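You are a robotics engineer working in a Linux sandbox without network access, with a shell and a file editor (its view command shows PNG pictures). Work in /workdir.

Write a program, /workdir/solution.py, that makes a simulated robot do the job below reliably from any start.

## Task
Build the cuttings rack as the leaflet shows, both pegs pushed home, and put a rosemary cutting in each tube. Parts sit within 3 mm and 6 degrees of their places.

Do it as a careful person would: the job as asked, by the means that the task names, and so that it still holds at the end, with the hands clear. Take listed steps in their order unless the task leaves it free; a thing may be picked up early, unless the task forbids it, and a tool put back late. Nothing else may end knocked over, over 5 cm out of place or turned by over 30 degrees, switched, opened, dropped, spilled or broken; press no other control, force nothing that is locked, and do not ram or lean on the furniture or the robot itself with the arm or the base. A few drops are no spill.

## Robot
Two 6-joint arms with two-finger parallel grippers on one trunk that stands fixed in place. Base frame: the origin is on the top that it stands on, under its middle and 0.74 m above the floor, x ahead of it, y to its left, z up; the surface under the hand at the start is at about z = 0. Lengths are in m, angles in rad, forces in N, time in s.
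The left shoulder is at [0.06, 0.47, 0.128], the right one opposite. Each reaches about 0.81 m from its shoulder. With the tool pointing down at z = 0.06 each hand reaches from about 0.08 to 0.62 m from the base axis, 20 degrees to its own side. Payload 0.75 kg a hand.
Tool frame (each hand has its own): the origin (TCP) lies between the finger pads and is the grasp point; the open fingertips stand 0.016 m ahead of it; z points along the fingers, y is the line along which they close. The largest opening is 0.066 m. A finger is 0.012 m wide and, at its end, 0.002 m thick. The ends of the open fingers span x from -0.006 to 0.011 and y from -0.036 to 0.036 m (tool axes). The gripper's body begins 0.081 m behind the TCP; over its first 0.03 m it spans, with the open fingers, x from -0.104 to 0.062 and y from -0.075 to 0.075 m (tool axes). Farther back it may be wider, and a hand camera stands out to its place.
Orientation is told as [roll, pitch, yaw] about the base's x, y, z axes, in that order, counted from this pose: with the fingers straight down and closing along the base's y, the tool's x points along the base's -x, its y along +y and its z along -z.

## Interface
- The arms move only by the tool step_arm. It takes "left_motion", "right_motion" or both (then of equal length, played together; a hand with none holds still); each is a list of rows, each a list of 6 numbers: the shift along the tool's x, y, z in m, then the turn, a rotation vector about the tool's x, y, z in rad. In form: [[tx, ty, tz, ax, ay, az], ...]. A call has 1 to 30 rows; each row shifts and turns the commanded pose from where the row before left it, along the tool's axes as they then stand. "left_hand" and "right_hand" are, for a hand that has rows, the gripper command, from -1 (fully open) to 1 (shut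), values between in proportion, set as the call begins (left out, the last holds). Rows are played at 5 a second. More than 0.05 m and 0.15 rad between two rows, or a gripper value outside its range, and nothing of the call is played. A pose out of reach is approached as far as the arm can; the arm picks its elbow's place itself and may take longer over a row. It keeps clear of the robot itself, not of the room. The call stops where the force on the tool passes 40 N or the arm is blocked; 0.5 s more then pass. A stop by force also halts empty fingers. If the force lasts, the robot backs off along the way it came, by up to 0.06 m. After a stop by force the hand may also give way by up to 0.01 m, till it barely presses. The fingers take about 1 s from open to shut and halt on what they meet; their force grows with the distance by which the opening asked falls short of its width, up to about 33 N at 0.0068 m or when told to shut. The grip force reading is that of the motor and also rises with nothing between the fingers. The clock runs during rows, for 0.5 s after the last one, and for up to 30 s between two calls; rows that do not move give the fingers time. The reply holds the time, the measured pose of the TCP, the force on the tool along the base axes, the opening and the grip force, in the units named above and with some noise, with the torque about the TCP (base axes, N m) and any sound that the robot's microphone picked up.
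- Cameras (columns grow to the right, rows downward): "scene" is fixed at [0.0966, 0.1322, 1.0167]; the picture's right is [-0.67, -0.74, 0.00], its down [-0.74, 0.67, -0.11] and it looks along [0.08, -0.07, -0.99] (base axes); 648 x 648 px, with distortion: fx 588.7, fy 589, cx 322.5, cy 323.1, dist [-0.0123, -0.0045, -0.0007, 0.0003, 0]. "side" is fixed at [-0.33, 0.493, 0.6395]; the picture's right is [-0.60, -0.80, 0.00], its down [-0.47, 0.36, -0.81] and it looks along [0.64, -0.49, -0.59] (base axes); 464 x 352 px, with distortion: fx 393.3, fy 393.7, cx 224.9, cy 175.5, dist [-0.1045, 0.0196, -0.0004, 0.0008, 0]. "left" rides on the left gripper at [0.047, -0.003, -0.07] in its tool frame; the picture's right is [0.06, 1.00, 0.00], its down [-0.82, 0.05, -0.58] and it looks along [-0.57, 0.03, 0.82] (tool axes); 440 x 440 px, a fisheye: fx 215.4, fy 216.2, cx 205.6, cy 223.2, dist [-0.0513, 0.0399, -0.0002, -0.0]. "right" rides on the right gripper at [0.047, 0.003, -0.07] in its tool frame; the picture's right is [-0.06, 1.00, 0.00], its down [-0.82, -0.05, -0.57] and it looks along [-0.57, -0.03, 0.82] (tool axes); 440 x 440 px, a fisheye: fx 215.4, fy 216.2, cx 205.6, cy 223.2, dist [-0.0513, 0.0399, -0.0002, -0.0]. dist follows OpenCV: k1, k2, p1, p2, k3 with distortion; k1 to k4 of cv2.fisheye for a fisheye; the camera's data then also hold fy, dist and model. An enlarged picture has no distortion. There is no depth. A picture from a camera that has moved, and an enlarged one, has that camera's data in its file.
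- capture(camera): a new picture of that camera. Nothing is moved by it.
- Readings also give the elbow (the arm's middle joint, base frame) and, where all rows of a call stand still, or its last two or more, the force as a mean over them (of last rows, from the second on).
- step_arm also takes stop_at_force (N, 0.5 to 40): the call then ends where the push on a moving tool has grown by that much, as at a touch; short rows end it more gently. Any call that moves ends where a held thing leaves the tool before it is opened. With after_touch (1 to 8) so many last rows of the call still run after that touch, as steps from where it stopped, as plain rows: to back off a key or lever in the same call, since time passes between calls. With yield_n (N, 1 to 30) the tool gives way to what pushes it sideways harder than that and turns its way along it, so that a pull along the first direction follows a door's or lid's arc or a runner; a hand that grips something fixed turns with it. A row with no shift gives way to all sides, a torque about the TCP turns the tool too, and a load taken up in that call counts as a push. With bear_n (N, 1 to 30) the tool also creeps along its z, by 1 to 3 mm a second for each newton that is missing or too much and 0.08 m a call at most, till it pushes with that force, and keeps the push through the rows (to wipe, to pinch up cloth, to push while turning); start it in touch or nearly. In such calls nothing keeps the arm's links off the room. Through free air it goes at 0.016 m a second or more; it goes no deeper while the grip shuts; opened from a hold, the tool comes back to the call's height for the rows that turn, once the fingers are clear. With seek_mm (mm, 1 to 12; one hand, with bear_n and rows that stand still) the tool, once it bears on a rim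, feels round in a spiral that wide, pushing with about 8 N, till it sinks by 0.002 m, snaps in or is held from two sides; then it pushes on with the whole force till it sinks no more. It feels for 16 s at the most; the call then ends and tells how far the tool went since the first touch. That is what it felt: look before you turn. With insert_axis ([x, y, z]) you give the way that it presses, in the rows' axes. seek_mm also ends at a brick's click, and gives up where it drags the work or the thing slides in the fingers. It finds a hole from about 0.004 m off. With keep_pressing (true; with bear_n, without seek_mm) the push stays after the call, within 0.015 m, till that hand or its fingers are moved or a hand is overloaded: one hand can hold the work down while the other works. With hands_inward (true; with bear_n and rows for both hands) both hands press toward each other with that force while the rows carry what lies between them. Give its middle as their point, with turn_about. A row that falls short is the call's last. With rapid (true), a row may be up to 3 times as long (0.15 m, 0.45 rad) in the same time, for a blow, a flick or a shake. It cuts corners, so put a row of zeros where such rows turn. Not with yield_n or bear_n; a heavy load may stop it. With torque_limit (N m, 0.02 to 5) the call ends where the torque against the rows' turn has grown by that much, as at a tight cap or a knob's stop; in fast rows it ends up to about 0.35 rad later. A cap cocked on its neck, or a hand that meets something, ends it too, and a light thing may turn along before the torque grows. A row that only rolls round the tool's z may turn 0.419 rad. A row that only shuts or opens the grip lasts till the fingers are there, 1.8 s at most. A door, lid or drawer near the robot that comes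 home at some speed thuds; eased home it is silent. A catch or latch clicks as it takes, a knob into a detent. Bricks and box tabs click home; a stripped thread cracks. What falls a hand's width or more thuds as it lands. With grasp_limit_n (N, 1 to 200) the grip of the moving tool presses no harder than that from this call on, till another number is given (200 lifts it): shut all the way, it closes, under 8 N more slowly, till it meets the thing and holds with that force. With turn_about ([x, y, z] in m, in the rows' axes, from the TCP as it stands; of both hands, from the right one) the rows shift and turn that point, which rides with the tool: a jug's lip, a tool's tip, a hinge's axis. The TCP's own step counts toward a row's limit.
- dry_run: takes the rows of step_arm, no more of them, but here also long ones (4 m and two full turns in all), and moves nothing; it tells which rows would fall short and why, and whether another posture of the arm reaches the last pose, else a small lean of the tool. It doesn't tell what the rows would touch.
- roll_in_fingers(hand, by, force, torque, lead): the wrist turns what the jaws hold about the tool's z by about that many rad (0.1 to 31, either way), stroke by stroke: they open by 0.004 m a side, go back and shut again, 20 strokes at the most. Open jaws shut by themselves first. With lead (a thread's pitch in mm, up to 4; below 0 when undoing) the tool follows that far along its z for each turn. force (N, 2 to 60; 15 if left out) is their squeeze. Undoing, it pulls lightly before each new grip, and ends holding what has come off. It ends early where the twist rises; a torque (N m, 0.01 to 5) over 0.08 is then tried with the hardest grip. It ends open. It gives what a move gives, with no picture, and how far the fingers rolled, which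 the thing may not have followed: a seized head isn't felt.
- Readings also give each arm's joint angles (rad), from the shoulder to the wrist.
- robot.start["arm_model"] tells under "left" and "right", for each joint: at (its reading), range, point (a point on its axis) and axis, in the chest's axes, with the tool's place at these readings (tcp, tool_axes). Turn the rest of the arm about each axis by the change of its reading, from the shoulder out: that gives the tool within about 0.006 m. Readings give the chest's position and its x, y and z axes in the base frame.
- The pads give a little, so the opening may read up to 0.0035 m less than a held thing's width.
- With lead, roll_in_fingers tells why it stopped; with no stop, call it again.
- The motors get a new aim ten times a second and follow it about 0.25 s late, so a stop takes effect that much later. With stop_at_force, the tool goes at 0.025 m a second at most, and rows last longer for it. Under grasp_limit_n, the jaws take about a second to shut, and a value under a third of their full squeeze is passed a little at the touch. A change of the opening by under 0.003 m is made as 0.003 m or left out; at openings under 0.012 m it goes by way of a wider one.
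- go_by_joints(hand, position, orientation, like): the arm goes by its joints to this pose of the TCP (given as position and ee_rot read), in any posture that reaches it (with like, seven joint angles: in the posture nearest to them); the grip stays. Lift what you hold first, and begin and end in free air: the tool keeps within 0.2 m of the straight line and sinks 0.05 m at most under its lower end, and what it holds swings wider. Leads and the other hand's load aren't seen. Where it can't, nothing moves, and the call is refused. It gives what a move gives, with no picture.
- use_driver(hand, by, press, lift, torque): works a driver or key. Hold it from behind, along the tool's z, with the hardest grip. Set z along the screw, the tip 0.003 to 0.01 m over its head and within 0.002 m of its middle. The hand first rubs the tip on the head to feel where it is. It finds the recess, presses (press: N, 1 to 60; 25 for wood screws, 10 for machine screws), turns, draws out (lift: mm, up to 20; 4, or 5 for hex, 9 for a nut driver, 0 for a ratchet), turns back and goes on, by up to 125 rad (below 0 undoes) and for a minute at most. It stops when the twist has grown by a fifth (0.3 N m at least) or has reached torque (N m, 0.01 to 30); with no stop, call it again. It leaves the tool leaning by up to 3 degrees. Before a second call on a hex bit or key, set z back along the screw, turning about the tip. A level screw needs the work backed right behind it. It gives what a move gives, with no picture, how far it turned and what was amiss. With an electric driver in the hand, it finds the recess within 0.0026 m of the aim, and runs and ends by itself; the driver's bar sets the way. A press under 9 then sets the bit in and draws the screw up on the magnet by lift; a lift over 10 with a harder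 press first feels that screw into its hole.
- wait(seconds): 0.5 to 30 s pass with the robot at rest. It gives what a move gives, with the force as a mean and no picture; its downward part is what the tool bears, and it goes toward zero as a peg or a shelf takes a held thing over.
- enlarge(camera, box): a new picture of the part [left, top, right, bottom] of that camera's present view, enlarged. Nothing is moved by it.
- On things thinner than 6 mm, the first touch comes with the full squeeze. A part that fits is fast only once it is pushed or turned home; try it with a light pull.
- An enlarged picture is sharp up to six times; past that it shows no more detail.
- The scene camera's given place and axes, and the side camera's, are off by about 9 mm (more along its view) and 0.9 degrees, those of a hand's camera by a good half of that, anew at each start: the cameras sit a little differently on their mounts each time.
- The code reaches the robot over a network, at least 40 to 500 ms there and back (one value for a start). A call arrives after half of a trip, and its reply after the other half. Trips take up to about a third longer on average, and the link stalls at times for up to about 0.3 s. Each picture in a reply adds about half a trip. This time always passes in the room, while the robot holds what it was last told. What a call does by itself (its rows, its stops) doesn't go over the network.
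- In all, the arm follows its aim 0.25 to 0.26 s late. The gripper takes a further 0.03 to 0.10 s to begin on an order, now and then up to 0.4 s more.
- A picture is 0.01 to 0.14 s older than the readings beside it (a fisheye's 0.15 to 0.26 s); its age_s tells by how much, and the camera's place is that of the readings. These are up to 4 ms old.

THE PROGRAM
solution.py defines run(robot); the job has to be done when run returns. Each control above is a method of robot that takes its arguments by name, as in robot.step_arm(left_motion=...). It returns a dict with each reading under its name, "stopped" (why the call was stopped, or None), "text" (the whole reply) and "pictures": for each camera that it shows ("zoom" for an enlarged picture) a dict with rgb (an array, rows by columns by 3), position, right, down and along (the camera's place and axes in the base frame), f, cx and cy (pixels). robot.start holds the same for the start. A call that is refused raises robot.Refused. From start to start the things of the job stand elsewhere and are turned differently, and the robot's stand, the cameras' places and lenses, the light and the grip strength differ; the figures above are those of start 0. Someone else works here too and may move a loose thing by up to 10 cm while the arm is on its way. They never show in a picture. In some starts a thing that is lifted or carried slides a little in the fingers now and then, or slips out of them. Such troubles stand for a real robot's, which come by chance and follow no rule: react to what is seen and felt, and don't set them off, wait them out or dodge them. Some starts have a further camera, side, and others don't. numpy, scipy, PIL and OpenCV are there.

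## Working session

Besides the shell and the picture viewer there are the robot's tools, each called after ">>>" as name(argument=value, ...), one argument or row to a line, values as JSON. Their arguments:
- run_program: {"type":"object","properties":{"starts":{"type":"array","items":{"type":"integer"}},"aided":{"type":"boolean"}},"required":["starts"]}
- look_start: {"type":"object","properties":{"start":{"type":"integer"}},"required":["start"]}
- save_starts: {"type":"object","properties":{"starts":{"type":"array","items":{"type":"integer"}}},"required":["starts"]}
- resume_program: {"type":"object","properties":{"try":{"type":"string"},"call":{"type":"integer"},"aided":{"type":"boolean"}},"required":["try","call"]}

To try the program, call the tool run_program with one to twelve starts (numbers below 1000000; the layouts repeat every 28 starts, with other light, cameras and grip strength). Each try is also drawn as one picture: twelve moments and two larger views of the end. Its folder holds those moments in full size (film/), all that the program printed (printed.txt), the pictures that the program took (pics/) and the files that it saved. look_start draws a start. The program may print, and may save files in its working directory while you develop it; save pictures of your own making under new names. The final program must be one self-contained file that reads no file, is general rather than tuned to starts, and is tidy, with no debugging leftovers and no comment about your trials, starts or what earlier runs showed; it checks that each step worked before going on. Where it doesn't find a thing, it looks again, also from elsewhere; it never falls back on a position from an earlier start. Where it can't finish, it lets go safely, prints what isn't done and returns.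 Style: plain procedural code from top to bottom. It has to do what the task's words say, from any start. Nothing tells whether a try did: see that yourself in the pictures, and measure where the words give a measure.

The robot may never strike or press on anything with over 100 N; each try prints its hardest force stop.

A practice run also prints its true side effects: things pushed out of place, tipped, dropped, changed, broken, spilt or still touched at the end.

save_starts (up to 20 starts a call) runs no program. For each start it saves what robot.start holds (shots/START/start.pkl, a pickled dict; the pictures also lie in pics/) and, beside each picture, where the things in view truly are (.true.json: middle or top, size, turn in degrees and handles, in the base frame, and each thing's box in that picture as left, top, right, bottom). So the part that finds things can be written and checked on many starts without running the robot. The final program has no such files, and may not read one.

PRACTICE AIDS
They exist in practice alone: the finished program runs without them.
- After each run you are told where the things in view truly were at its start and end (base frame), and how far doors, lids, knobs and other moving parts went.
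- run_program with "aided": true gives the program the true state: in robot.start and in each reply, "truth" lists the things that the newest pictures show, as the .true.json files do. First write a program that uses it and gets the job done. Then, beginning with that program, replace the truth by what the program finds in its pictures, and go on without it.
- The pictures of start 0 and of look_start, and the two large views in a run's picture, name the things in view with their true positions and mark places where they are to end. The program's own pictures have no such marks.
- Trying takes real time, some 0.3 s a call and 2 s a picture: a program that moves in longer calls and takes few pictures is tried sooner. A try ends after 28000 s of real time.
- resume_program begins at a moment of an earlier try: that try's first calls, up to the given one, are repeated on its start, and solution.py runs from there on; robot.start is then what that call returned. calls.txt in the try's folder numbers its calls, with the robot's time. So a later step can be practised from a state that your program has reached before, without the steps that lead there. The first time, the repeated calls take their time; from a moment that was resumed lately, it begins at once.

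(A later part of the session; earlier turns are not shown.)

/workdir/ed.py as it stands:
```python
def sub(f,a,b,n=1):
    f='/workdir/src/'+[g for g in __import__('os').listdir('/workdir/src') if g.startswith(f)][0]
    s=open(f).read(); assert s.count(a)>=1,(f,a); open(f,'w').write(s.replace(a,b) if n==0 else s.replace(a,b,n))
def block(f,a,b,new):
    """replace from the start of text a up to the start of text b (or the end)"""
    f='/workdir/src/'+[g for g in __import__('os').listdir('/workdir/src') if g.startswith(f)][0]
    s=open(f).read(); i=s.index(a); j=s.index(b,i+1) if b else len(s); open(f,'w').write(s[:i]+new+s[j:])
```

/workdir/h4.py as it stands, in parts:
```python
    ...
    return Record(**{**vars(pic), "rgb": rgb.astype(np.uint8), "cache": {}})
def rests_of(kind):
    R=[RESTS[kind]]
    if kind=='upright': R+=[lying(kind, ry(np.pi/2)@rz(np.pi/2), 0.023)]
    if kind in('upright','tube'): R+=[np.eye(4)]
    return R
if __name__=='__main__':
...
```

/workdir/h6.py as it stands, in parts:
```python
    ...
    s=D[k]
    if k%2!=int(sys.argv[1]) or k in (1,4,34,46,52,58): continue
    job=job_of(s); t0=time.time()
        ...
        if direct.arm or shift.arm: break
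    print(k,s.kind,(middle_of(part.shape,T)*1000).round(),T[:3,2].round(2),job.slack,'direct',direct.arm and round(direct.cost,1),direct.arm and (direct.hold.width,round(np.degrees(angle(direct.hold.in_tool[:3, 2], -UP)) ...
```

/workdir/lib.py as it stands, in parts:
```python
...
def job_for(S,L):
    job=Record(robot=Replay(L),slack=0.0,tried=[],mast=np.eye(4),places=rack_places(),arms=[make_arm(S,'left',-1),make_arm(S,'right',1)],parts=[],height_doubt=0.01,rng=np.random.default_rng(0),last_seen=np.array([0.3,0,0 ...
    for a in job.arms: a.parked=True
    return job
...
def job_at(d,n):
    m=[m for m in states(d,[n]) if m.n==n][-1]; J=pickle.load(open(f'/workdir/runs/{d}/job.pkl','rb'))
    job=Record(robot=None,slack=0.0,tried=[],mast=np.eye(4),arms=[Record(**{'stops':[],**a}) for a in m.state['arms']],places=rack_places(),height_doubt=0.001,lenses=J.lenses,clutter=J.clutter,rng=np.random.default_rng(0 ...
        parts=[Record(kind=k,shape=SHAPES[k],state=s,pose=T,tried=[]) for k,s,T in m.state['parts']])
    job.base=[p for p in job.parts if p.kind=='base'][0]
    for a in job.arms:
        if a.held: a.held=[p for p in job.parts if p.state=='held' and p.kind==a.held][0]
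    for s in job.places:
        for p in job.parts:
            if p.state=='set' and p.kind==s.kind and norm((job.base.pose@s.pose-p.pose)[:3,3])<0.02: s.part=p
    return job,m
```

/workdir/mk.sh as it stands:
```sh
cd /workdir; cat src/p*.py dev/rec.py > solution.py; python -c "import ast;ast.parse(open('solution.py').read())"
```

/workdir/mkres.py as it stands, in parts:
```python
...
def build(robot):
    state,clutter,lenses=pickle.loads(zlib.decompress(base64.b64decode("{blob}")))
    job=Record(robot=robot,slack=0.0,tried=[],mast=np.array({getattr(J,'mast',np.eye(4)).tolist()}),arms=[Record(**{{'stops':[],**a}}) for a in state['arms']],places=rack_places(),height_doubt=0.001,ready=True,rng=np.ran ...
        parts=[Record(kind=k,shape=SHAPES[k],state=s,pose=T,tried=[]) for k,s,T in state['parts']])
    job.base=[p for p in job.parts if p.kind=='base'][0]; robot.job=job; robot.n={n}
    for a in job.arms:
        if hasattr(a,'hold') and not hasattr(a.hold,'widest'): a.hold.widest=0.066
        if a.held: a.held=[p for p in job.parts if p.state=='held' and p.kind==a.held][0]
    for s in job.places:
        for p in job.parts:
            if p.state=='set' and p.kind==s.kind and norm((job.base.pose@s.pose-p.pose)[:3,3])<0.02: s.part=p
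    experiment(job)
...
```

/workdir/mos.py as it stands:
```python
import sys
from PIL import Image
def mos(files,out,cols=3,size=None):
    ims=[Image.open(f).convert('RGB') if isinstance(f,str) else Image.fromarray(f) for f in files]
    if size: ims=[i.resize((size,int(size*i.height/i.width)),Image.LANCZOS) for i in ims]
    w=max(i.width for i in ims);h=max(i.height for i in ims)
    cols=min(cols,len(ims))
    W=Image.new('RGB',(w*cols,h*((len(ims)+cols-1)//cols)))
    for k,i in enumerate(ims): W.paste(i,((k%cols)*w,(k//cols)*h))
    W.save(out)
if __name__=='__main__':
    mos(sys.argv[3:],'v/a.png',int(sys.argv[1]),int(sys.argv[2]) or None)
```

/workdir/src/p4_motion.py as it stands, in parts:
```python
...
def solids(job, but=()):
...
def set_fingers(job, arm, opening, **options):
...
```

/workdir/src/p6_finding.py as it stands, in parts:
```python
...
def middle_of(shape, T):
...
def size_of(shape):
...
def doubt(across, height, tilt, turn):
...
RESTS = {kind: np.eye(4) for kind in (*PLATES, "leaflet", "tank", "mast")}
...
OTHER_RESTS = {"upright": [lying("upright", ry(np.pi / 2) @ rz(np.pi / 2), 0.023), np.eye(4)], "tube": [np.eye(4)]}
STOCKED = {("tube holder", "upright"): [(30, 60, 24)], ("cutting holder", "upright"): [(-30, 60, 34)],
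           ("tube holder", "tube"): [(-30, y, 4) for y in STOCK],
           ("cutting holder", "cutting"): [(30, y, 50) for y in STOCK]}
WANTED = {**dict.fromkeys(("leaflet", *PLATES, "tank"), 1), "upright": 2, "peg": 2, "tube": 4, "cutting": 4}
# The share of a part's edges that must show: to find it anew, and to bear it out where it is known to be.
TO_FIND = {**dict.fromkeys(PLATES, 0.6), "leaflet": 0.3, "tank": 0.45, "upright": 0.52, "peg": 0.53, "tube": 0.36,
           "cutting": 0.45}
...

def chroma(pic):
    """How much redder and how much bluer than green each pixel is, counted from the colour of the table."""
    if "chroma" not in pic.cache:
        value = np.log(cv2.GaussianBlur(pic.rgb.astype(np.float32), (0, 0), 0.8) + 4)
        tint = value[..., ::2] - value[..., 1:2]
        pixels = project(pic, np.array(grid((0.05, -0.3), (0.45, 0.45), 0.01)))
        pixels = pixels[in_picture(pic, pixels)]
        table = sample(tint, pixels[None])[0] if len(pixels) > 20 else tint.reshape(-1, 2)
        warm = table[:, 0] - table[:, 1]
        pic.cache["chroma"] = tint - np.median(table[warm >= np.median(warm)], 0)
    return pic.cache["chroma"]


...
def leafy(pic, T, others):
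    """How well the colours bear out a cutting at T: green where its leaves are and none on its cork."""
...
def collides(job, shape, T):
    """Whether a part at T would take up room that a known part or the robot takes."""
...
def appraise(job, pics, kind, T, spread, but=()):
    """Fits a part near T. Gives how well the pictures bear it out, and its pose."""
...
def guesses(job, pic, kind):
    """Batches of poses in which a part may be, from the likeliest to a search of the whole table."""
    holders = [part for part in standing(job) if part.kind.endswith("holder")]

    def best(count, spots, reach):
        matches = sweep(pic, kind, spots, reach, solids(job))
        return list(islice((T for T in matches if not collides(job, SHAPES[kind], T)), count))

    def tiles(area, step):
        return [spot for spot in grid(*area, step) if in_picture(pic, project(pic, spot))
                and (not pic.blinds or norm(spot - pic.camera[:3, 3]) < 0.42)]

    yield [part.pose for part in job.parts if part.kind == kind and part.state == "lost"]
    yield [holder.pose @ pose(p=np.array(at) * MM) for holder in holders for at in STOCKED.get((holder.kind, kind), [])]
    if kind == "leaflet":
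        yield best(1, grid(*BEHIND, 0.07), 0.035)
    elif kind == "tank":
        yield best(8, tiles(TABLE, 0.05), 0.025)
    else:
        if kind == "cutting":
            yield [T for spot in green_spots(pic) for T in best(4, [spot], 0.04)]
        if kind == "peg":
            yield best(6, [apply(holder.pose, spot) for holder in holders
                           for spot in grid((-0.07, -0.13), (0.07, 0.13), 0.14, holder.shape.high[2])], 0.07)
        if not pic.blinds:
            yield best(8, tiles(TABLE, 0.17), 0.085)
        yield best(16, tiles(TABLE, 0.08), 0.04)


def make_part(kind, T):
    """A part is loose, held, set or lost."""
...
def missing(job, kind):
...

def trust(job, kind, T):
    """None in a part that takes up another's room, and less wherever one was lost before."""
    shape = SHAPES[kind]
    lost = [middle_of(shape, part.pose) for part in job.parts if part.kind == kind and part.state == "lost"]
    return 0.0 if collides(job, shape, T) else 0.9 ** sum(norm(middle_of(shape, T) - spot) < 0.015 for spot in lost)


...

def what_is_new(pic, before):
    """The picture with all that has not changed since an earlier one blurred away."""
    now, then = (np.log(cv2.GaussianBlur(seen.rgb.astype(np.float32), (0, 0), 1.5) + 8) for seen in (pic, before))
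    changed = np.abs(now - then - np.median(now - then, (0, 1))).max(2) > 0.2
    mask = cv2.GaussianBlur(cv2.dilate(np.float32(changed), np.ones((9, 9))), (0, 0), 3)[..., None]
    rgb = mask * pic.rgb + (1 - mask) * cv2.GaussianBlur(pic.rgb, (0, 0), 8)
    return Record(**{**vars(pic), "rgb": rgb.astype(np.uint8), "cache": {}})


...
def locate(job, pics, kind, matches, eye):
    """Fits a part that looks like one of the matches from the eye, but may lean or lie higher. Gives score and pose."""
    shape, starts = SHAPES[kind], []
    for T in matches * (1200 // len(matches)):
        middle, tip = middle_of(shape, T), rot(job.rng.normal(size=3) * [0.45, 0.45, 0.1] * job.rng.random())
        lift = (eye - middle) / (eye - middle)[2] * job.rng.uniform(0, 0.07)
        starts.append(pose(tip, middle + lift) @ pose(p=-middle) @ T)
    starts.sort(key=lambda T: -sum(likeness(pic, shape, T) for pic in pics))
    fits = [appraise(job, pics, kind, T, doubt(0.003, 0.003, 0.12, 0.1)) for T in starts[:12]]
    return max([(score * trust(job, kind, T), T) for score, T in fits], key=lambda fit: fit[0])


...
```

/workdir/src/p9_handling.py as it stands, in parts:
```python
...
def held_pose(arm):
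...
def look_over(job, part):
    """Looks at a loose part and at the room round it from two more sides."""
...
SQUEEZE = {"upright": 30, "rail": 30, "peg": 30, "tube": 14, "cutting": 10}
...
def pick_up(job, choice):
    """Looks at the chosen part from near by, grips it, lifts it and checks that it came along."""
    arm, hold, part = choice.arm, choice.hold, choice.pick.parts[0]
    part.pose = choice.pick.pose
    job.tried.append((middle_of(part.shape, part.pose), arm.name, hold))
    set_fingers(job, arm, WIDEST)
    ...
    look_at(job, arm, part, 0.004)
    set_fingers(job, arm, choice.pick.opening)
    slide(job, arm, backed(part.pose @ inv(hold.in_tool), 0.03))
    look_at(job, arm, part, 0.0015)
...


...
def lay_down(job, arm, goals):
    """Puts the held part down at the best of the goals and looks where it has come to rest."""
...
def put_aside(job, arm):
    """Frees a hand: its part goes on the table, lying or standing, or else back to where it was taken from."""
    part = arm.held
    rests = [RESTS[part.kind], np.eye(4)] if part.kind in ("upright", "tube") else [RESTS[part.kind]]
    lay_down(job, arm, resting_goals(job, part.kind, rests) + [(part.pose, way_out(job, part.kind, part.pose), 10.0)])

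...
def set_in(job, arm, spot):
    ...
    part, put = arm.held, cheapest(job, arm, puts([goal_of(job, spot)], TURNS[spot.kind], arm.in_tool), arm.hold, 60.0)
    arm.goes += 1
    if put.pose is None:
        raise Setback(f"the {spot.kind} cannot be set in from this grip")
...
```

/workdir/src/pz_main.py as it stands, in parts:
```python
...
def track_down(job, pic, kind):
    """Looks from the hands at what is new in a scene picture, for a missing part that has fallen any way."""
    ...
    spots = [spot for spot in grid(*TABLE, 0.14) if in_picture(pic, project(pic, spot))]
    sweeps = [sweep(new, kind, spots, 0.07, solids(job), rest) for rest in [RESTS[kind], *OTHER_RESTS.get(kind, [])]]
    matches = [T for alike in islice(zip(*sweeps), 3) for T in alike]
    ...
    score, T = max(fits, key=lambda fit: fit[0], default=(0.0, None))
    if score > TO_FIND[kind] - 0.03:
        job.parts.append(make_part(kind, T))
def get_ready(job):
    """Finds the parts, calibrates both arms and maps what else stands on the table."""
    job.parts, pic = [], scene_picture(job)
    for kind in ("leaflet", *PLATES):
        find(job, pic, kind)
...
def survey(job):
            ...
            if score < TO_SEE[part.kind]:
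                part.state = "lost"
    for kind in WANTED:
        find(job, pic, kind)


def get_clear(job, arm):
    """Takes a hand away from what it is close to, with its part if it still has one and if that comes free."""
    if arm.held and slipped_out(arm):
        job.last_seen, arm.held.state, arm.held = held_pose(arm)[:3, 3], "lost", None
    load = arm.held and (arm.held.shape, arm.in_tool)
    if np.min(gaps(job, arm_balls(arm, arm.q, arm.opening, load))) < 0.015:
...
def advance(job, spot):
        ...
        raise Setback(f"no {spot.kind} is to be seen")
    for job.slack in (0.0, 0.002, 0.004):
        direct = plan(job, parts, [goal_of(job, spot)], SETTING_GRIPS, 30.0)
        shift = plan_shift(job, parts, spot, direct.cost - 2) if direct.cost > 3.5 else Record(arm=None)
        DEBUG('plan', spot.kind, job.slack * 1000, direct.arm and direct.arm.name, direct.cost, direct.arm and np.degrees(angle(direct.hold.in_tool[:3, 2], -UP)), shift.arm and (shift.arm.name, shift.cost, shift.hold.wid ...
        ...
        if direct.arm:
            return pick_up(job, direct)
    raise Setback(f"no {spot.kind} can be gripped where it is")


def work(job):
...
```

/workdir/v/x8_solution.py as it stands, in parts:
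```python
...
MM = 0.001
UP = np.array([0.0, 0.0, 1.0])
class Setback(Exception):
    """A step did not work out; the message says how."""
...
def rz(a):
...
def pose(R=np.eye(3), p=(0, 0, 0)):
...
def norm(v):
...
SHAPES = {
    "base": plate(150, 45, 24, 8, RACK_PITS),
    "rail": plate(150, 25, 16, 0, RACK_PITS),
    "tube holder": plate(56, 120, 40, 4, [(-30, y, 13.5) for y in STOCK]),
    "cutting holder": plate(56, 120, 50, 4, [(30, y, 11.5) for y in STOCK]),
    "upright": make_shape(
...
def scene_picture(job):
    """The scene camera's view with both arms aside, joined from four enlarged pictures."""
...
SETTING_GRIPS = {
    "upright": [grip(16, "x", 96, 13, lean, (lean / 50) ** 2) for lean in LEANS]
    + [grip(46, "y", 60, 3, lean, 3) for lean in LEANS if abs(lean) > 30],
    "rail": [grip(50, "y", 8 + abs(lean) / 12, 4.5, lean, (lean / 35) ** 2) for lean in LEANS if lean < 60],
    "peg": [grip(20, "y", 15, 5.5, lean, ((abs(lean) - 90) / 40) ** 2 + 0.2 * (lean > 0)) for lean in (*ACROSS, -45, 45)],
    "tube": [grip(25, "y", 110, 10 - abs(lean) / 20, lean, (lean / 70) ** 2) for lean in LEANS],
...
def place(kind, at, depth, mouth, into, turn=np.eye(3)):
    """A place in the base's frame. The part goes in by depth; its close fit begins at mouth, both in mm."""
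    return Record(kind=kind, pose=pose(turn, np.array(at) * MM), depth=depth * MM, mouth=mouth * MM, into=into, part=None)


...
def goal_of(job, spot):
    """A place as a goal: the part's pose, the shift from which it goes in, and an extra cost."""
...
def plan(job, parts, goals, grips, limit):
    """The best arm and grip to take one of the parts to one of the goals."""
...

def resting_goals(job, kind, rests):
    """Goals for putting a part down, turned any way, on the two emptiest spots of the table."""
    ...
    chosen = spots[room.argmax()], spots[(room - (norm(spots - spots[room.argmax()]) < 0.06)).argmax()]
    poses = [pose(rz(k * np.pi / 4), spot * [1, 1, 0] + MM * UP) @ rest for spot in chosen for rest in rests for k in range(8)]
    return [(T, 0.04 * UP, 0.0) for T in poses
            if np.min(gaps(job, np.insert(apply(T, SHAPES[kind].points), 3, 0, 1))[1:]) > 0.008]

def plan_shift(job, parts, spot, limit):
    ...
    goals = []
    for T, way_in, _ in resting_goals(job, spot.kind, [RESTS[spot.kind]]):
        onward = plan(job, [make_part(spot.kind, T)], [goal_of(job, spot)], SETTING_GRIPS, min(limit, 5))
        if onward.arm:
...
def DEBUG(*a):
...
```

```bash
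cd /workdir; python - <<'E'
from ed import *
sub('p8','''def resting_goals(job, kind, rests):''','''def resting_goals(job, kind):''')
sub('p8','''    poses = [pose(rz(k * np.pi / 4), spot * [1, 1, 0] + MM * UP) @ rest for spot in chosen for rest in rests for k in range(8)]
    return [(T, 0.04 * UP, 0.0) for T in poses
''','''    poses = [pose(rz(k * np.pi / 4), spot * [1, 1, 0] + MM * UP) @ rest for spot in chosen for rest in rests_of(kind)
             for k in range(8)]
    return [(T, 0.04 * UP, 0.0) for T in poses
''')
sub('p8','resting_goals(job, spot.kind, [RESTS[spot.kind]])','resting_goals(job, spot.kind)')
sub('p9','''    part = arm.held
    rests = [RESTS[part.kind], np.eye(4)] if part.kind in ("upright", "tube") else [RESTS[part.kind]]
    lay_down(job, arm, resting_goals(job, part.kind, rests) + [''','''    part = arm.held
    lay_down(job, arm, resting_goals(job, part.kind) + [''')
sub('pz','[RESTS[kind], *OTHER_RESTS.get(kind, [])]','rests_of(kind)')
sub('p6','''def chroma(pic):''','''def rests_of(kind):
    return [RESTS[kind], *OTHER_RESTS.get(kind, [])]


def chroma(pic):''')
E
sed -i 's/shift.arm and round(shift.cost,1),/shift.arm and (round(shift.cost,1),shift.put.pose[2,:3].round(1),shift.hold.width,round(np.degrees(angle(shift.hold.in_tool[:3, 2], -UP)))),/; s/if k%2!=int(sys.argv\[1\]) or/if s.kind not in sys.argv[2:] or k%2!=int(sys.argv[1]) or/' h6.py
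export OMP_NUM_THREADS=1 OPENBLAS_NUM_THREADS=1; (python h6.py 0 upright > /tmp/a.txt & sleep 1; python h6.py 1 upright > /tmp/b.txt; wait); sort -n /tmp/a.txt /tmp/b.txt
```

```text
0 upright [180. -87.  20.] [-0.97  0.04 -0.25] 0 direct None None shift (np.float64(5.9), array([0., 0., 1.]), 0.046, 75) 2
15 upright [427. -73.  23.] [ 0.99 -0.14  0.  ] 0 direct None None shift (np.float64(7.5), array([-0.,  1.,  0.]), 0.016, 90) 1
17 upright [206. 263.  23.] [-1.   -0.03 -0.  ] 0 direct 1.9 (0.016, 45) shift None 0
25 upright [355. 167.  17.] [ 0.85 -0.51  0.17] 0 direct None None shift (np.float64(0.9), array([0., 0., 1.]), 0.046, 60) 1
28 upright [ 447. -140.   57.] [ 0.9   0.41 -0.12] 0.004 direct None None shift None 1
39 upright [197.  51.   8.] [1.   0.09 0.01] 0.002 direct None None shift (np.float64(6.9), array([-1.,  0.,  0.]), 0.046, 105) 3
45 upright [306. -28.  58.] [-0.96 -0.28  0.01] 0 direct None None shift (np.float64(5.0), array([0., 0., 1.]), 0.046, 75) 3
49 upright [ 350. -194.   58.] [-0.52 -0.85  0.01] 0 direct None None shift (np.float64(4.5), array([0., 0., 1.]), 0.046, 60) 1
51 upright [247. 222.  80.] [0. 0. 1.] 0 direct 0.2 (0.016, 15) shift None 0
```

```bash
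cd /workdir; python - <<'E'
from ed import *
sub('p8','min(limit, 5))','min(limit, 5 + 2500 * job.slack))')
sub('p6','"upright": 0.52, "peg"','"upright": 0.48, "peg"')
block('p6','''    yield [part.pose for part in job.parts if part.kind == kind and part.state == "lost"]''','''    if kind == "leaflet":''','''    yield ([part.pose for part in job.parts if part.kind == kind and part.state == "lost"]
           + [holder.pose @ pose(p=np.array(at) * MM) for holder in holders for at in STOCKED.get((holder.kind, kind), [])]
           + [job.base.pose @ spot.pose for spot in job.places if spot.kind == kind and spot.begun and not spot.part])
''')
sub('p8','into=into, part=None)','into=into,\n                  part=None, begun=False)')
sub('p9','''    arm.goes += 1
''','''    arm.goes, spot.begun = arm.goes + 1, True
''')
block('p6','def trust(','def what_is_new','''def trust(job, pics, kind, T):
    """How far to trust a new find: not in another part's room, less where one was lost, a cutting only by its green."""
    shape = SHAPES[kind]
    if collides(job, shape, T):
        return 0.0
    lost = [middle_of(shape, part.pose) for part in job.parts if part.kind == kind and part.state == "lost"]
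    green = np.median([leafy(pic, T, solids(job)) for pic in pics]) if kind == "cutting" else 1.0
    return green * 0.9 ** sum(norm(middle_of(shape, T) - spot) < 0.015 for spot in lost)


def find(job, pic, kind, batches=None):
    """Adds the missing parts of a kind that the picture shows, going through so many batches of guesses."""
    shape = SHAPES[kind]
    for batch in islice(guesses(job, pic, kind), batches) if missing(job, kind) else ():
        spread = doubt(0.003, job.height_doubt, 0.003, 0.04 if size_of(shape) > 0.1 else 0.08)
        fits = [appraise(job, [pic], kind, T, spread) for T in batch if not collides(job, shape, T)]
        for score, T in sorted([(score * trust(job, [pic], kind, T), T) for score, T in fits], key=lambda fit: -fit[0]):
            DEBUG(kind, score, T)
            if score > TO_FIND[kind] and not collides(job, shape, T):
                job.parts.append(make_part(kind, T))
                if not missing(job, kind):
                    return


''')
sub('p6','score * trust(job, kind, T), T) for score, T in fits], key=lambda fit: fit[0])','score * trust(job, pics, kind, T), T) for score, T in fits], key=lambda fit: fit[0])')
sub('pz','if score > TO_FIND[kind] - 0.03:','if score > TO_FIND[kind]:')
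sub('pz','''                part.state = "lost"
    for kind in WANTED:
        find(job, pic, kind)
''','''                part.state = "lost"
    for kind in WANTED:
        find(job, pic, kind, 1)
        if kind in SQUEEZE and missing(job, kind) and any(part.kind == kind and part.state == "lost" for part in job.parts):
            track_down(job, pic, kind)
        find(job, pic, kind)
''')
sub('pz','''    job.parts, pic = [], scene_picture(job)
''','''    job.parts, job.first_scene = [], (pic := scene_picture(job))
''')
sub('pz','''        job.last_seen, arm.held.state, arm.held = held_pose(arm)[:3, 3], "lost", None
''','''        job.last_seen, arm.held.state, arm.held = held_pose(arm)[:3, 3], "lost", None
''')
sub('p9','''        set_fingers(job, arm, choice.pick.opening)
        raise Setback(f"the fingers did not close''','''        part.state = "lost" if arm.opening < 0.002 else "loose"
        set_fingers(job, arm, choice.pick.opening)
        raise Setback(f"the fingers did not close''')
sub('pz','''    for job.slack in (0.0, 0.002, 0.004):
        direct = plan(job, parts, [goal_of(job, spot)], SETTING_GRIPS, 30.0)
''','''    for limit, job.slack in ((10.0, 0.0), (30.0, 0.0), (30.0, 0.002), (30.0, 0.004)):
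        direct = plan(job, parts, [goal_of(job, spot)], SETTING_GRIPS, limit)
''')
sub('pz','''            return pick_up(job, direct)
''','''            return pick_up(job, direct)
        for part in parts:
            look_over(job, part)
''')
E
grep -n "closed" runs/025*/debug.txt | awk '{print $4}' | sort -n | head -5; sed -n '/^def advance/,/^def work/p' src/pz_main.py
```

```text
0.50
13.90
14.90
15.00
15.00
def advance(job, spot):
    """Fills a place, or lays a part for it where it is easier to take."""
    for arm in job.arms:
        if arm.held:
            return set_in(job, arm, spot) if arm.held.kind == spot.kind and arm.goes < 2 else put_aside(job, arm)
    if not loose(job, spot.kind):
        look_around(job, spot.kind)
    parts = [part for part in loose(job, spot.kind) if sticks_in(job, spot, part.kind, part.pose)] or loose(job, spot.kind)
    if not parts:
        raise Setback(f"no {spot.kind} is to be seen")
    for limit, job.slack in ((10.0, 0.0), (30.0, 0.0), (30.0, 0.002), (30.0, 0.004)):
        direct = plan(job, parts, [goal_of(job, spot)], SETTING_GRIPS, limit)
        shift = plan_shift(job, parts, spot, direct.cost - 2) if direct.cost > 3.5 else Record(arm=None)
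        DEBUG('plan', spot.kind, job.slack * 1000, direct.arm and direct.arm.name, direct.cost, direct.arm and np.degrees(angle(direct.hold.in_tool[:3, 2], -UP)), shift.arm and (shift.arm.name, shift.cost, shift.hold.width * 1000, shift.hold.pad * 1000))
        if shift.arm:
            return move_over(job, shift)
        if direct.arm:
            return pick_up(job, direct)
        for part in parts:
            look_over(job, part)
    raise Setback(f"no {spot.kind} can be gripped where it is")


def work(job):
```

```bash
cd /workdir; sed -i 's/job=Record(robot=None,slack=0.0,/job=Record(robot=None,votes=np.zeros(np.prod(GRID_SIZE)),slack=0.0,/; s/job=Record(robot=Replay(L),/job=Record(robot=Replay(L),votes=np.zeros(np.prod(GRID_SIZE)),/' lib.py; sed -i 's/job=Record(robot=robot,slack=0.0,/job=Record(robot=robot,votes=2.0*(clutter.ravel()>0),slack=0.0,/' mkres.py; sh mk.sh; cat dev/x7.py >> solution.py; python -c "import solution"
```

```text
(no output)
```

>>> run_program(
  starts=[56,58,59,61,63,65],
  aided=true,
)

```text
start 56: the program ran to its end; ended at 3328 s after 1176 calls; force stops 0; side effects: none; picture: runs/027_start56/film.png
truly, at the start (base frame, m): slate base middle [0.192, 0.134, 0.012], turned 54.0 degrees; oak rail middle [0.386, 0.122, 0.008], turned -89.0 degrees; oak upright middle [0.376, 0.315, 0.081], turned -90.0 degrees; walnut peg middle [0.264, 0.321, 0.05], turned -86.0 degrees; clear tube middle [0.226, 0.375, 0.067], turned -90.0 degrees; clear tube middle [0.286, 0.375, 0.067], turned -90.0 degrees; clear tube middle [0.346, 0.375, 0.067], turned -90.0 degrees; clear tube middle [0.406, 0.375, 0.067], turned -90.0 degrees; oak upright middle [0.376, -0.115, 0.091], turned -90.0 degrees; walnut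 peg middle [0.273, -0.132, 0.06], turned -75.0 degrees; corked cutting middle [0.272, -0.07, 0.014], turned -105.0 degrees; corked cutting middle [0.466, -0.162, 0.015], turned -158.0 degrees; corked cutting middle [0.371, -0.224, 0.015], turned 76.0 degrees; corked cutting middle [0.089, -0.241, 0.015], turned -172.0 degrees; tank lid middle [0.439, -0.485, 0.015], turned -90.0 degrees; tank strainer middle [0.434, -0.395, 0.016], turned -90.0 degrees
truly, at the end (base frame, m): slate base middle [0.192, 0.134, 0.012], turned 54.0 degrees; oak rail middle [0.192, 0.134, 0.092], turned -126.0 degrees; oak upright middle [0.119, 0.033, 0.065], turned -126.0 degrees; walnut peg middle [0.276, 0.228, 0.104], turned 144.0 degrees; clear tube middle [0.207, 0.156, 0.071], turned -141.0 degrees; clear tube middle [0.177, 0.114, 0.071], turned -156.0 degrees; clear tube middle [0.146, 0.072, 0.071], turned -156.0 degrees; clear tube middle [0.336, 0.269, 0.013], turned 84.0 degrees; oak upright middle [0.265, 0.235, 0.065], turned -126.0 degrees; walnut peg middle [0.13, 0.026, 0.104], turned 54.0 degrees; corked cutting middle [0.272, -0.07, 0.014], turned -105.0 degrees; corked cutting middle [0.466, -0.162, 0.015], turned -158.0 degrees; corked cutting middle [0.371, -0.224, 0.015], turned 76.0 degrees; corked cutting middle [0.089, -0.241, 0.015], turned -172.0 degrees; waterer base middle [0.309, -0.65, 0.022], turned -90.0 degrees; pipe cross middle [0.284, -0.415, 0.021], turned -90.0 degrees
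Setback: test drop
Setback: test drop
Setback: test drop
Setback: the tube is not where it was
Setback: the tube is not where it was
Setback: no tube can be gripped where it is
Setback: no tube can be gripped where it is
Setback: no tube can be gripped where it is
Setback: no tube can be gripped where it is
Setback: no tube can be gripped where it is
Setback: no tube can be gripped where it is
Setback: no tube can be gripped where it is
Setback: no tube can be gripped where it is
Setback: no tube can be gripped where it is
Setback: no tube can be gripped where it is
Setback: no tube can be gripped where it is
Setback: no tube can be gripped where it is
Setback: no tube can be gripped where it is
Setback: no tube can be gripped where it is
Setback: no tube can be gripped where it is
Not done: tube, cutting, cutting, cutting, cutting.
t 3328.2 4029

start 58: the program ran to its end; ended at 1528 s after 808 calls; force stops 0; side effects: none; picture: runs/027_start58/film.png
truly, at the start (base frame, m): slate base middle [0.262, 0.131, 0.012], turned -73.0 degrees; oak rail middle [0.401, 0.088, 0.008], turned -93.0 degrees; oak upright middle [0.376, 0.315, 0.081], turned -90.0 degrees; walnut peg middle [0.261, 0.324, 0.05], turned -80.0 degrees; clear tube middle [0.226, 0.375, 0.067], turned -90.0 degrees; clear tube middle [0.286, 0.375, 0.067], turned -90.0 degrees; clear tube middle [0.346, 0.375, 0.067], turned -90.0 degrees; clear tube middle [0.406, 0.375, 0.067], turned -90.0 degrees; oak upright middle [0.376, -0.115, 0.091], turned -90.0 degrees; walnut peg middle [0.296, -0.126, 0.06], turned -79.0 degrees; corked cutting middle [0.065, -0.24, 0.015], turned 157.0 degrees; corked cutting middle [0.26, -0.303, 0.014], turned -178.0 degrees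; corked cutting middle [0.485, -0.208, 0.015], turned -170.0 degrees; corked cutting middle [0.149, -0.198, 0.015], turned 122.0 degrees; water tank middle [0.399, -0.305, 0.05], turned -90.0 degrees; rack leaflet middle [0.611, 0.07, 0.133], turned -89.0 degrees
truly, at the end (base frame, m): slate base middle [0.26, 0.131, 0.012], turned -72.0 degrees; oak rail middle [0.26, 0.13, 0.092], turned -72.0 degrees; oak upright middle [0.222, 0.25, 0.065], turned 108.0 degrees; walnut peg middle [0.209, 0.245, 0.104], turned -162.0 degrees; clear tube middle [0.236, 0.205, 0.071], turned -117.0 degrees; clear tube middle [0.252, 0.155, 0.071], turned -122.0 degrees; clear tube middle [0.268, 0.106, 0.071], turned -131.0 degrees; clear tube middle [0.284, 0.056, 0.071], turned -177.0 degrees; oak upright middle [0.298, 0.011, 0.065], turned -72.0 degrees; walnut peg middle [0.285, 0.007, 0.104], turned -72.0 degrees; corked cutting middle [0.236, 0.205, 0.138], turned 150.0 degrees; corked cutting middle [0.284, 0.056, 0.138], turned -90.0 degrees; corked cutting middle [0.268, 0.106, 0.138], turned 120.0 degrees; corked cutting middle [0.252, 0.155, 0.138], turned 157.0 degrees; waterer base middle [0.309, -0.65, 0.022], turned -90.0 degrees; pipe cross middle [0.284, -0.415, 0.021], turned -90.0 degrees
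Setback: test drop
Setback: test drop
Setback: test drop
The rack is built and planted.
t 1527.2 1863

start 59: the program ran to its end; ended at 1877 s after 805 calls; force stops 0; side effects: none; picture: runs/027_start59/film.png
truly, at the start (base frame, m): slate base middle [0.256, 0.05, 0.012], turned -90.0 degrees; oak rail middle [0.377, 0.053, 0.008], turned -102.0 degrees; oak upright middle [0.376, 0.265, 0.081], turned -90.0 degrees; walnut peg middle [0.281, 0.265, 0.05], turned 112.0 degrees; clear tube middle [0.226, 0.325, 0.067], turned -90.0 degrees; clear tube middle [0.286, 0.325, 0.067], turned -90.0 degrees; clear tube middle [0.346, 0.325, 0.067], turned -90.0 degrees; clear tube middle [0.406, 0.325, 0.067], turned -90.0 degrees; oak upright middle [0.376, -0.165, 0.091], turned -90.0 degrees; walnut peg middle [0.292, -0.173, 0.06], turned -105.0 degrees; corked cutting middle [0.32, -0.306, 0.015], turned -117.0 degrees; corked cutting middle [0.136, -0.104, 0.015], turned -11.0 degrees; corked cutting middle [0.503, -0.219, 0.015], turned -175.0 degrees; corked cutting middle [0.211, -0.31, 0.015], turned 99.0 degrees; rack leaflet middle [0.58, 0.108, 0.133], turned -97.0 degrees; water tank middle [0.399, -0.355, 0.05], turned -90.0 degrees
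truly, at the end (base frame, m): slate base middle [0.256, 0.05, 0.012], turned -90.0 degrees; oak rail middle [0.377, 0.053, 0.008], turned -102.0 degrees; oak upright middle [0.256, -0.075, 0.065], turned -90.0 degrees; walnut peg middle [0.281, 0.265, 0.05], turned 112.0 degrees; clear tube middle [0.226, 0.325, 0.067], turned -90.0 degrees; clear tube middle [0.286, 0.325, 0.067], turned -90.0 degrees; clear tube middle [0.346, 0.325, 0.067], turned -90.0 degrees; clear tube middle [0.406, 0.325, 0.067], turned -90.0 degrees; oak upright middle [0.566, -0.155, 0.008], turned -43.0 degrees; walnut peg middle [0.292, -0.173, 0.06], turned -105.0 degrees; corked cutting middle [0.32, -0.306, 0.015], turned -117.0 degrees; corked cutting middle [0.136, -0.104, 0.015], turned -11.0 degrees; corked cutting middle [0.453, -0.245, 0.014], turned -9.0 degrees; corked cutting middle [0.211, -0.31, 0.015], turned 99.0 degrees; waterer base middle [0.309, -0.7, 0.022], turned -90.0 degrees; pipe cross middle [0.284, -0.465, 0.021], turned -90.0 degrees
Setback: test drop
Setback: no upright can be gripped where it is
Setback: no upright can be gripped where it is
Setback: no upright can be gripped where it is
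Setback: no upright can be gripped where it is
Setback: no upright can be gripped where it is
Setback: no upright can be gripped where it is
Setback: no upright can be gripped where it is
Setback: no upright can be gripped where it is
Setback: no upright can be gripped where it is
Setback: no upright can be gripped where it is
Setback: no upright can be gripped where it is
Setback: no upright can be gripped where it is
Setback: no upright can be gripped where it is
Setback: no upright can be gripped where it is
Setback: no upright can be gripped where it is
Setback: no upright can be gripped where it is
Setback: no upright can be gripped where it is
Setback: no upright can be gripped where it is
Setback: no upright can be gripped where it is
Not done: upright, rail, peg, peg, tube, tube, tube, tube, cutting, cutting, cutting, cutting.
t 1877.1 1801

start 61: the program ran to its end; ended at 2323 s after 892 calls; force stops 0; side effects: none; picture: runs/027_start61/film.png
truly, at the start (base frame, m): slate base middle [0.181, 0.007, 0.012], turned 60.0 degrees; oak rail middle [0.433, 0.002, 0.008], turned -93.0 degrees; oak upright middle [0.376, 0.215, 0.081], turned -90.0 degrees; walnut peg middle [0.222, 0.191, 0.05], turned -115.0 degrees; clear tube middle [0.226, 0.275, 0.067], turned -90.0 degrees; clear tube middle [0.286, 0.275, 0.067], turned -90.0 degrees; clear tube middle [0.346, 0.275, 0.067], turned -90.0 degrees; clear tube middle [0.406, 0.275, 0.067], turned -90.0 degrees; oak upright middle [0.376, -0.215, 0.091], turned -90.0 degrees; walnut peg middle [0.268, -0.225, 0.06], turned -83.0 degrees; corked cutting middle [0.298, -0.361, 0.015], turned 107.0 degrees; corked cutting middle [0.08, 0.002, 0.014], turned 147.0 degrees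; corked cutting middle [0.081, -0.268, 0.015], turned -153.0 degrees; corked cutting middle [0.475, -0.11, 0.014], turned 151.0 degrees; rack leaflet middle [0.608, 0.059, 0.133], turned -87.0 degrees; water tank middle [0.399, -0.405, 0.05], turned -90.0 degrees
truly, at the end (base frame, m): slate base middle [0.181, 0.007, 0.012], turned 60.0 degrees; oak rail middle [0.433, 0.002, 0.008], turned -93.0 degrees; oak upright middle [0.263, 0.165, 0.028], turned -91.0 degrees; walnut peg middle [0.103, 0.238, 0.01], turned 111.0 degrees; clear tube middle [0.226, 0.275, 0.067], turned -90.0 degrees; clear tube middle [0.286, 0.275, 0.067], turned -90.0 degrees; clear tube middle [0.346, 0.275, 0.067], turned -90.0 degrees; clear tube middle [0.406, 0.275, 0.067], turned -90.0 degrees; oak upright middle [0.119, -0.102, 0.065], turned 60.0 degrees; walnut peg middle [0.268, -0.225, 0.06], turned -83.0 degrees; corked cutting middle [0.298, -0.361, 0.015], turned 107.0 degrees; corked cutting middle [0.312, -0.042, 0.014], turned 135.0 degrees; corked cutting middle [0.081, -0.268, 0.015], turned -153.0 degrees; corked cutting middle [0.475, -0.11, 0.014], turned 151.0 degrees; pipe cross middle [0.284, -0.515, 0.021], turned -90.0 degrees; waterer base middle [0.309, -0.75, 0.022], turned -90.0 degrees
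Setback: test drop
Setback: the upright is not where it seemed to be
Setback: the upright is not where it seemed to be
Setback: no upright can be gripped where it is
Setback: no upright can be gripped where it is
Setback: no upright can be gripped where it is
Setback: no upright can be gripped where it is
Setback: no upright can be gripped where it is
Setback: no upright can be gripped where it is
Setback: no upright can be gripped where it is
Setback: no upright can be gripped where it is
Setback: no upright can be gripped where it is
Setback: no upright can be gripped where it is
Setback: no upright can be gripped where it is
Setback: no upright can be gripped where it is
Setback: no upright can be gripped where it is
Setback: no upright can be gripped where it is
Setback: no upright can be gripped where it is
Setback: no upright can be gripped where it is
Setback: no upright can be gripped where it is
Not done: upright, rail, peg, peg, tube, tube, tube, tube, cutting, cutting, cutting, cutting.
t 2322.4 2410

start 63: the program ran to its end; ended at 2409 s after 877 calls; force stops 0; side effects: none; picture: runs/027_start63/film.png
truly, at the start (base frame, m): slate base middle [0.282, -0.103, 0.012], turned -94.0 degrees; oak rail middle [0.4, -0.108, 0.008], turned -89.0 degrees; oak upright middle [0.376, 0.115, 0.081], turned -90.0 degrees; walnut peg middle [0.264, 0.117, 0.05], turned -63.0 degrees; clear tube middle [0.226, 0.175, 0.067], turned -90.0 degrees; clear tube middle [0.286, 0.175, 0.067], turned -90.0 degrees; clear tube middle [0.346, 0.175, 0.067], turned -90.0 degrees; clear tube middle [0.406, 0.175, 0.067], turned -90.0 degrees; oak upright middle [0.376, -0.315, 0.091], turned -90.0 degrees; walnut peg middle [0.28, -0.323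, 0.06], turned -87.0 degrees; corked cutting middle [0.473, -0.456, 0.015], turned -10.0 degrees; corked cutting middle [0.196, -0.082, 0.014], turned -55.0 degrees; corked cutting middle [0.072, -0.141, 0.015], turned -119.0 degrees; corked cutting middle [0.293, -0.483, 0.015], turned 137.0 degrees; rack leaflet middle [0.581, -0.114, 0.133], turned -90.0 degrees; water tank middle [0.399, -0.505, 0.05], turned -90.0 degrees
truly, at the end (base frame, m): slate base middle [0.282, -0.103, 0.012], turned -94.0 degrees; oak rail middle [0.402, -0.108, 0.008], turned -90.0 degrees; oak upright middle [0.353, 0.025, 0.021], turned -180.0 degrees; walnut peg middle [0.264, 0.117, 0.05], turned -63.0 degrees; clear tube middle [0.226, 0.175, 0.067], turned -90.0 degrees; clear tube middle [0.286, 0.175, 0.067], turned -90.0 degrees; clear tube middle [0.346, 0.175, 0.067], turned -90.0 degrees; clear tube middle [0.406, 0.175, 0.067], turned -90.0 degrees; oak upright middle [0.273, -0.228, 0.065], turned -94.0 degrees; walnut peg middle [0.28, -0.323, 0.06], turned -87.0 degrees; corked cutting middle [0.473, -0.456, 0.015], turned -10.0 degrees; corked cutting middle [0.196, -0.082, 0.014], turned -55.0 degrees; corked cutting middle [0.072, -0.141, 0.015], turned -119.0 degrees; corked cutting middle [0.293, -0.483, 0.015], turned 137.0 degrees; pipe cross middle [0.284, -0.615, 0.021], turned -90.0 degrees; water tank middle [0.399, -0.505, 0.05], turned -90.0 degrees
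Setback: test drop
Setback: no upright can be gripped where it is
Setback: no upright can be gripped where it is
Setback: no upright can be gripped where it is
Setback: no upright can be gripped where it is
Setback: no upright can be gripped where it is
Setback: no upright can be gripped where it is
Setback: no upright can be gripped where it is
Setback: no upright can be gripped where it is
Setback: no upright can be gripped where it is
Setback: no upright can be gripped where it is
Setback: no upright can be gripped where it is
Setback: no upright can be gripped where it is
Setback: no upright can be gripped where it is
Setback: no upright can be gripped where it is
Setback: no upright can be gripped where it is
Setback: no upright can be gripped where it is
Setback: no upright can be gripped where it is
Setback: no upright can be gripped where it is
Setback: no upright can be gripped where it is
Not done: upright, rail, peg, peg, tube, tube, tube, tube, cutting, cutting, cutting, cutting.
t 2408.7 2354

start 65: the program ran to its end; ended at 3432 s after 1572 calls; force stops 0; side effects: none; picture: runs/027_start65/film.png
truly, at the start (base frame, m): slate base middle [0.196, 0.008, 0.012], turned 58.0 degrees; oak rail middle [0.391, 0.014, 0.008], turned -92.0 degrees; oak upright middle [0.376, 0.215, 0.081], turned -90.0 degrees; walnut peg middle [0.245, 0.222, 0.05], turned -88.0 degrees; clear tube middle [0.226, 0.275, 0.067], turned -90.0 degrees; clear tube middle [0.286, 0.275, 0.067], turned -90.0 degrees; clear tube middle [0.346, 0.275, 0.067], turned -90.0 degrees; clear tube middle [0.406, 0.275, 0.067], turned -90.0 degrees; oak upright middle [0.376, -0.215, 0.091], turned -90.0 degrees; walnut peg middle [0.261, -0.221,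 0.06], turned 94.0 degrees; corked cutting middle [0.489, -0.252, 0.015], turned -115.0 degrees; corked cutting middle [0.237, -0.413, 0.014], turned -174.0 degrees; corked cutting middle [0.16, -0.191, 0.015], turned -83.0 degrees; corked cutting middle [0.153, -0.246, 0.015], turned 57.0 degrees; rack leaflet middle [0.581, 0.032, 0.133], turned -93.0 degrees; water tank middle [0.399, -0.405, 0.05], turned -90.0 degrees
truly, at the end (base frame, m): slate base middle [0.196, 0.008, 0.012], turned 58.0 degrees; oak rail middle [0.196, 0.007, 0.092], turned -122.0 degrees; oak upright middle [0.13, -0.098, 0.065], turned -122.0 degrees; walnut peg middle [0.274, 0.106, 0.104], turned 58.0 degrees; clear tube middle [0.238, 0.073, 0.071], turned -170.0 degrees; clear tube middle [0.21, 0.03, 0.071], turned -121.0 degrees; clear tube middle [0.182, -0.014, 0.071], turned -137.0 degrees; clear tube middle [0.154, -0.058, 0.071], turned -151.0 degrees; oak upright middle [0.263, 0.114, 0.065], turned 58.0 degrees; walnut peg middle [0.141, -0.105, 0.104], turned 59.0 degrees; corked cutting middle [0.06, 0.039, 0.014], turned 8.0 degrees; corked cutting middle [0.564, -0.51, 0.014], turned 107.0 degrees; corked cutting middle [0.09, 0.016, 0.015], turned -97.0 degrees; corked cutting middle [0.335, 0.657, 0.016], turned 125.0 degrees; pipe cross middle [0.283, -0.515, 0.021], turned -88.0 degrees; waterer base middle [0.309, -0.75, 0.022], turned -90.0 degrees
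Setback: test drop
Setback: the right arm was stopped: stopped in row 9 (right hand): the held thing left the tool; the commanded pose is now the measured one
Setback: test drop
Setback: test drop
Setback: the tube does not go in
Setback: the right arm was stopped: stopped in row 6 (right hand): the held thing left the tool; the commanded pose is now the measured one
Setback: the right arm was stopped: stopped in row 6 (right hand): the held thing left the tool; the commanded pose is now the measured one
Setback: a cutting does not sit in its place
Setback: the right arm was stopped: stopped in row 7 (right hand): the held thing left the tool; the commanded pose is now the measured one
Setback: the right arm was stopped: stopped in row 7 (right hand): the held thing left the tool; the commanded pose is now the measured one
Setback: the right arm was stopped: stopped in row 6 (right hand): the held thing left the tool; the commanded pose is now the measured one
Setback: the cutting has met something short of its place
Setback: the cutting cannot be set in from this grip
Setback: the right arm was stopped: stopped in row 8 (right hand): the held thing left the tool; the commanded pose is now the measured one
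Setback: the left arm was stopped: stopped in row 6 (left hand): the held thing left the tool; the commanded pose is now the measured one
Setback: the left arm was stopped: stopped in row 6 (left hand): the held thing left the tool; the commanded pose is now the measured one
Setback: the left arm was stopped: stopped in row 6 (left hand): the held thing left the tool; the commanded pose is now the measured one
Setback: the right arm was stopped: stopped in row 7 (right hand): the held thing left the tool; the commanded pose is now the measured one
Setback: the left arm was stopped: stopped in row 7 (left hand): the held thing left the tool; the commanded pose is now the measured one
Setback: the left arm was stopped: stopped in row 6 (left hand): the held thing left the tool; the commanded pose is now the measured one
Not done: cutting, cutting, cutting, cutting.
t 3432.2 4172
```

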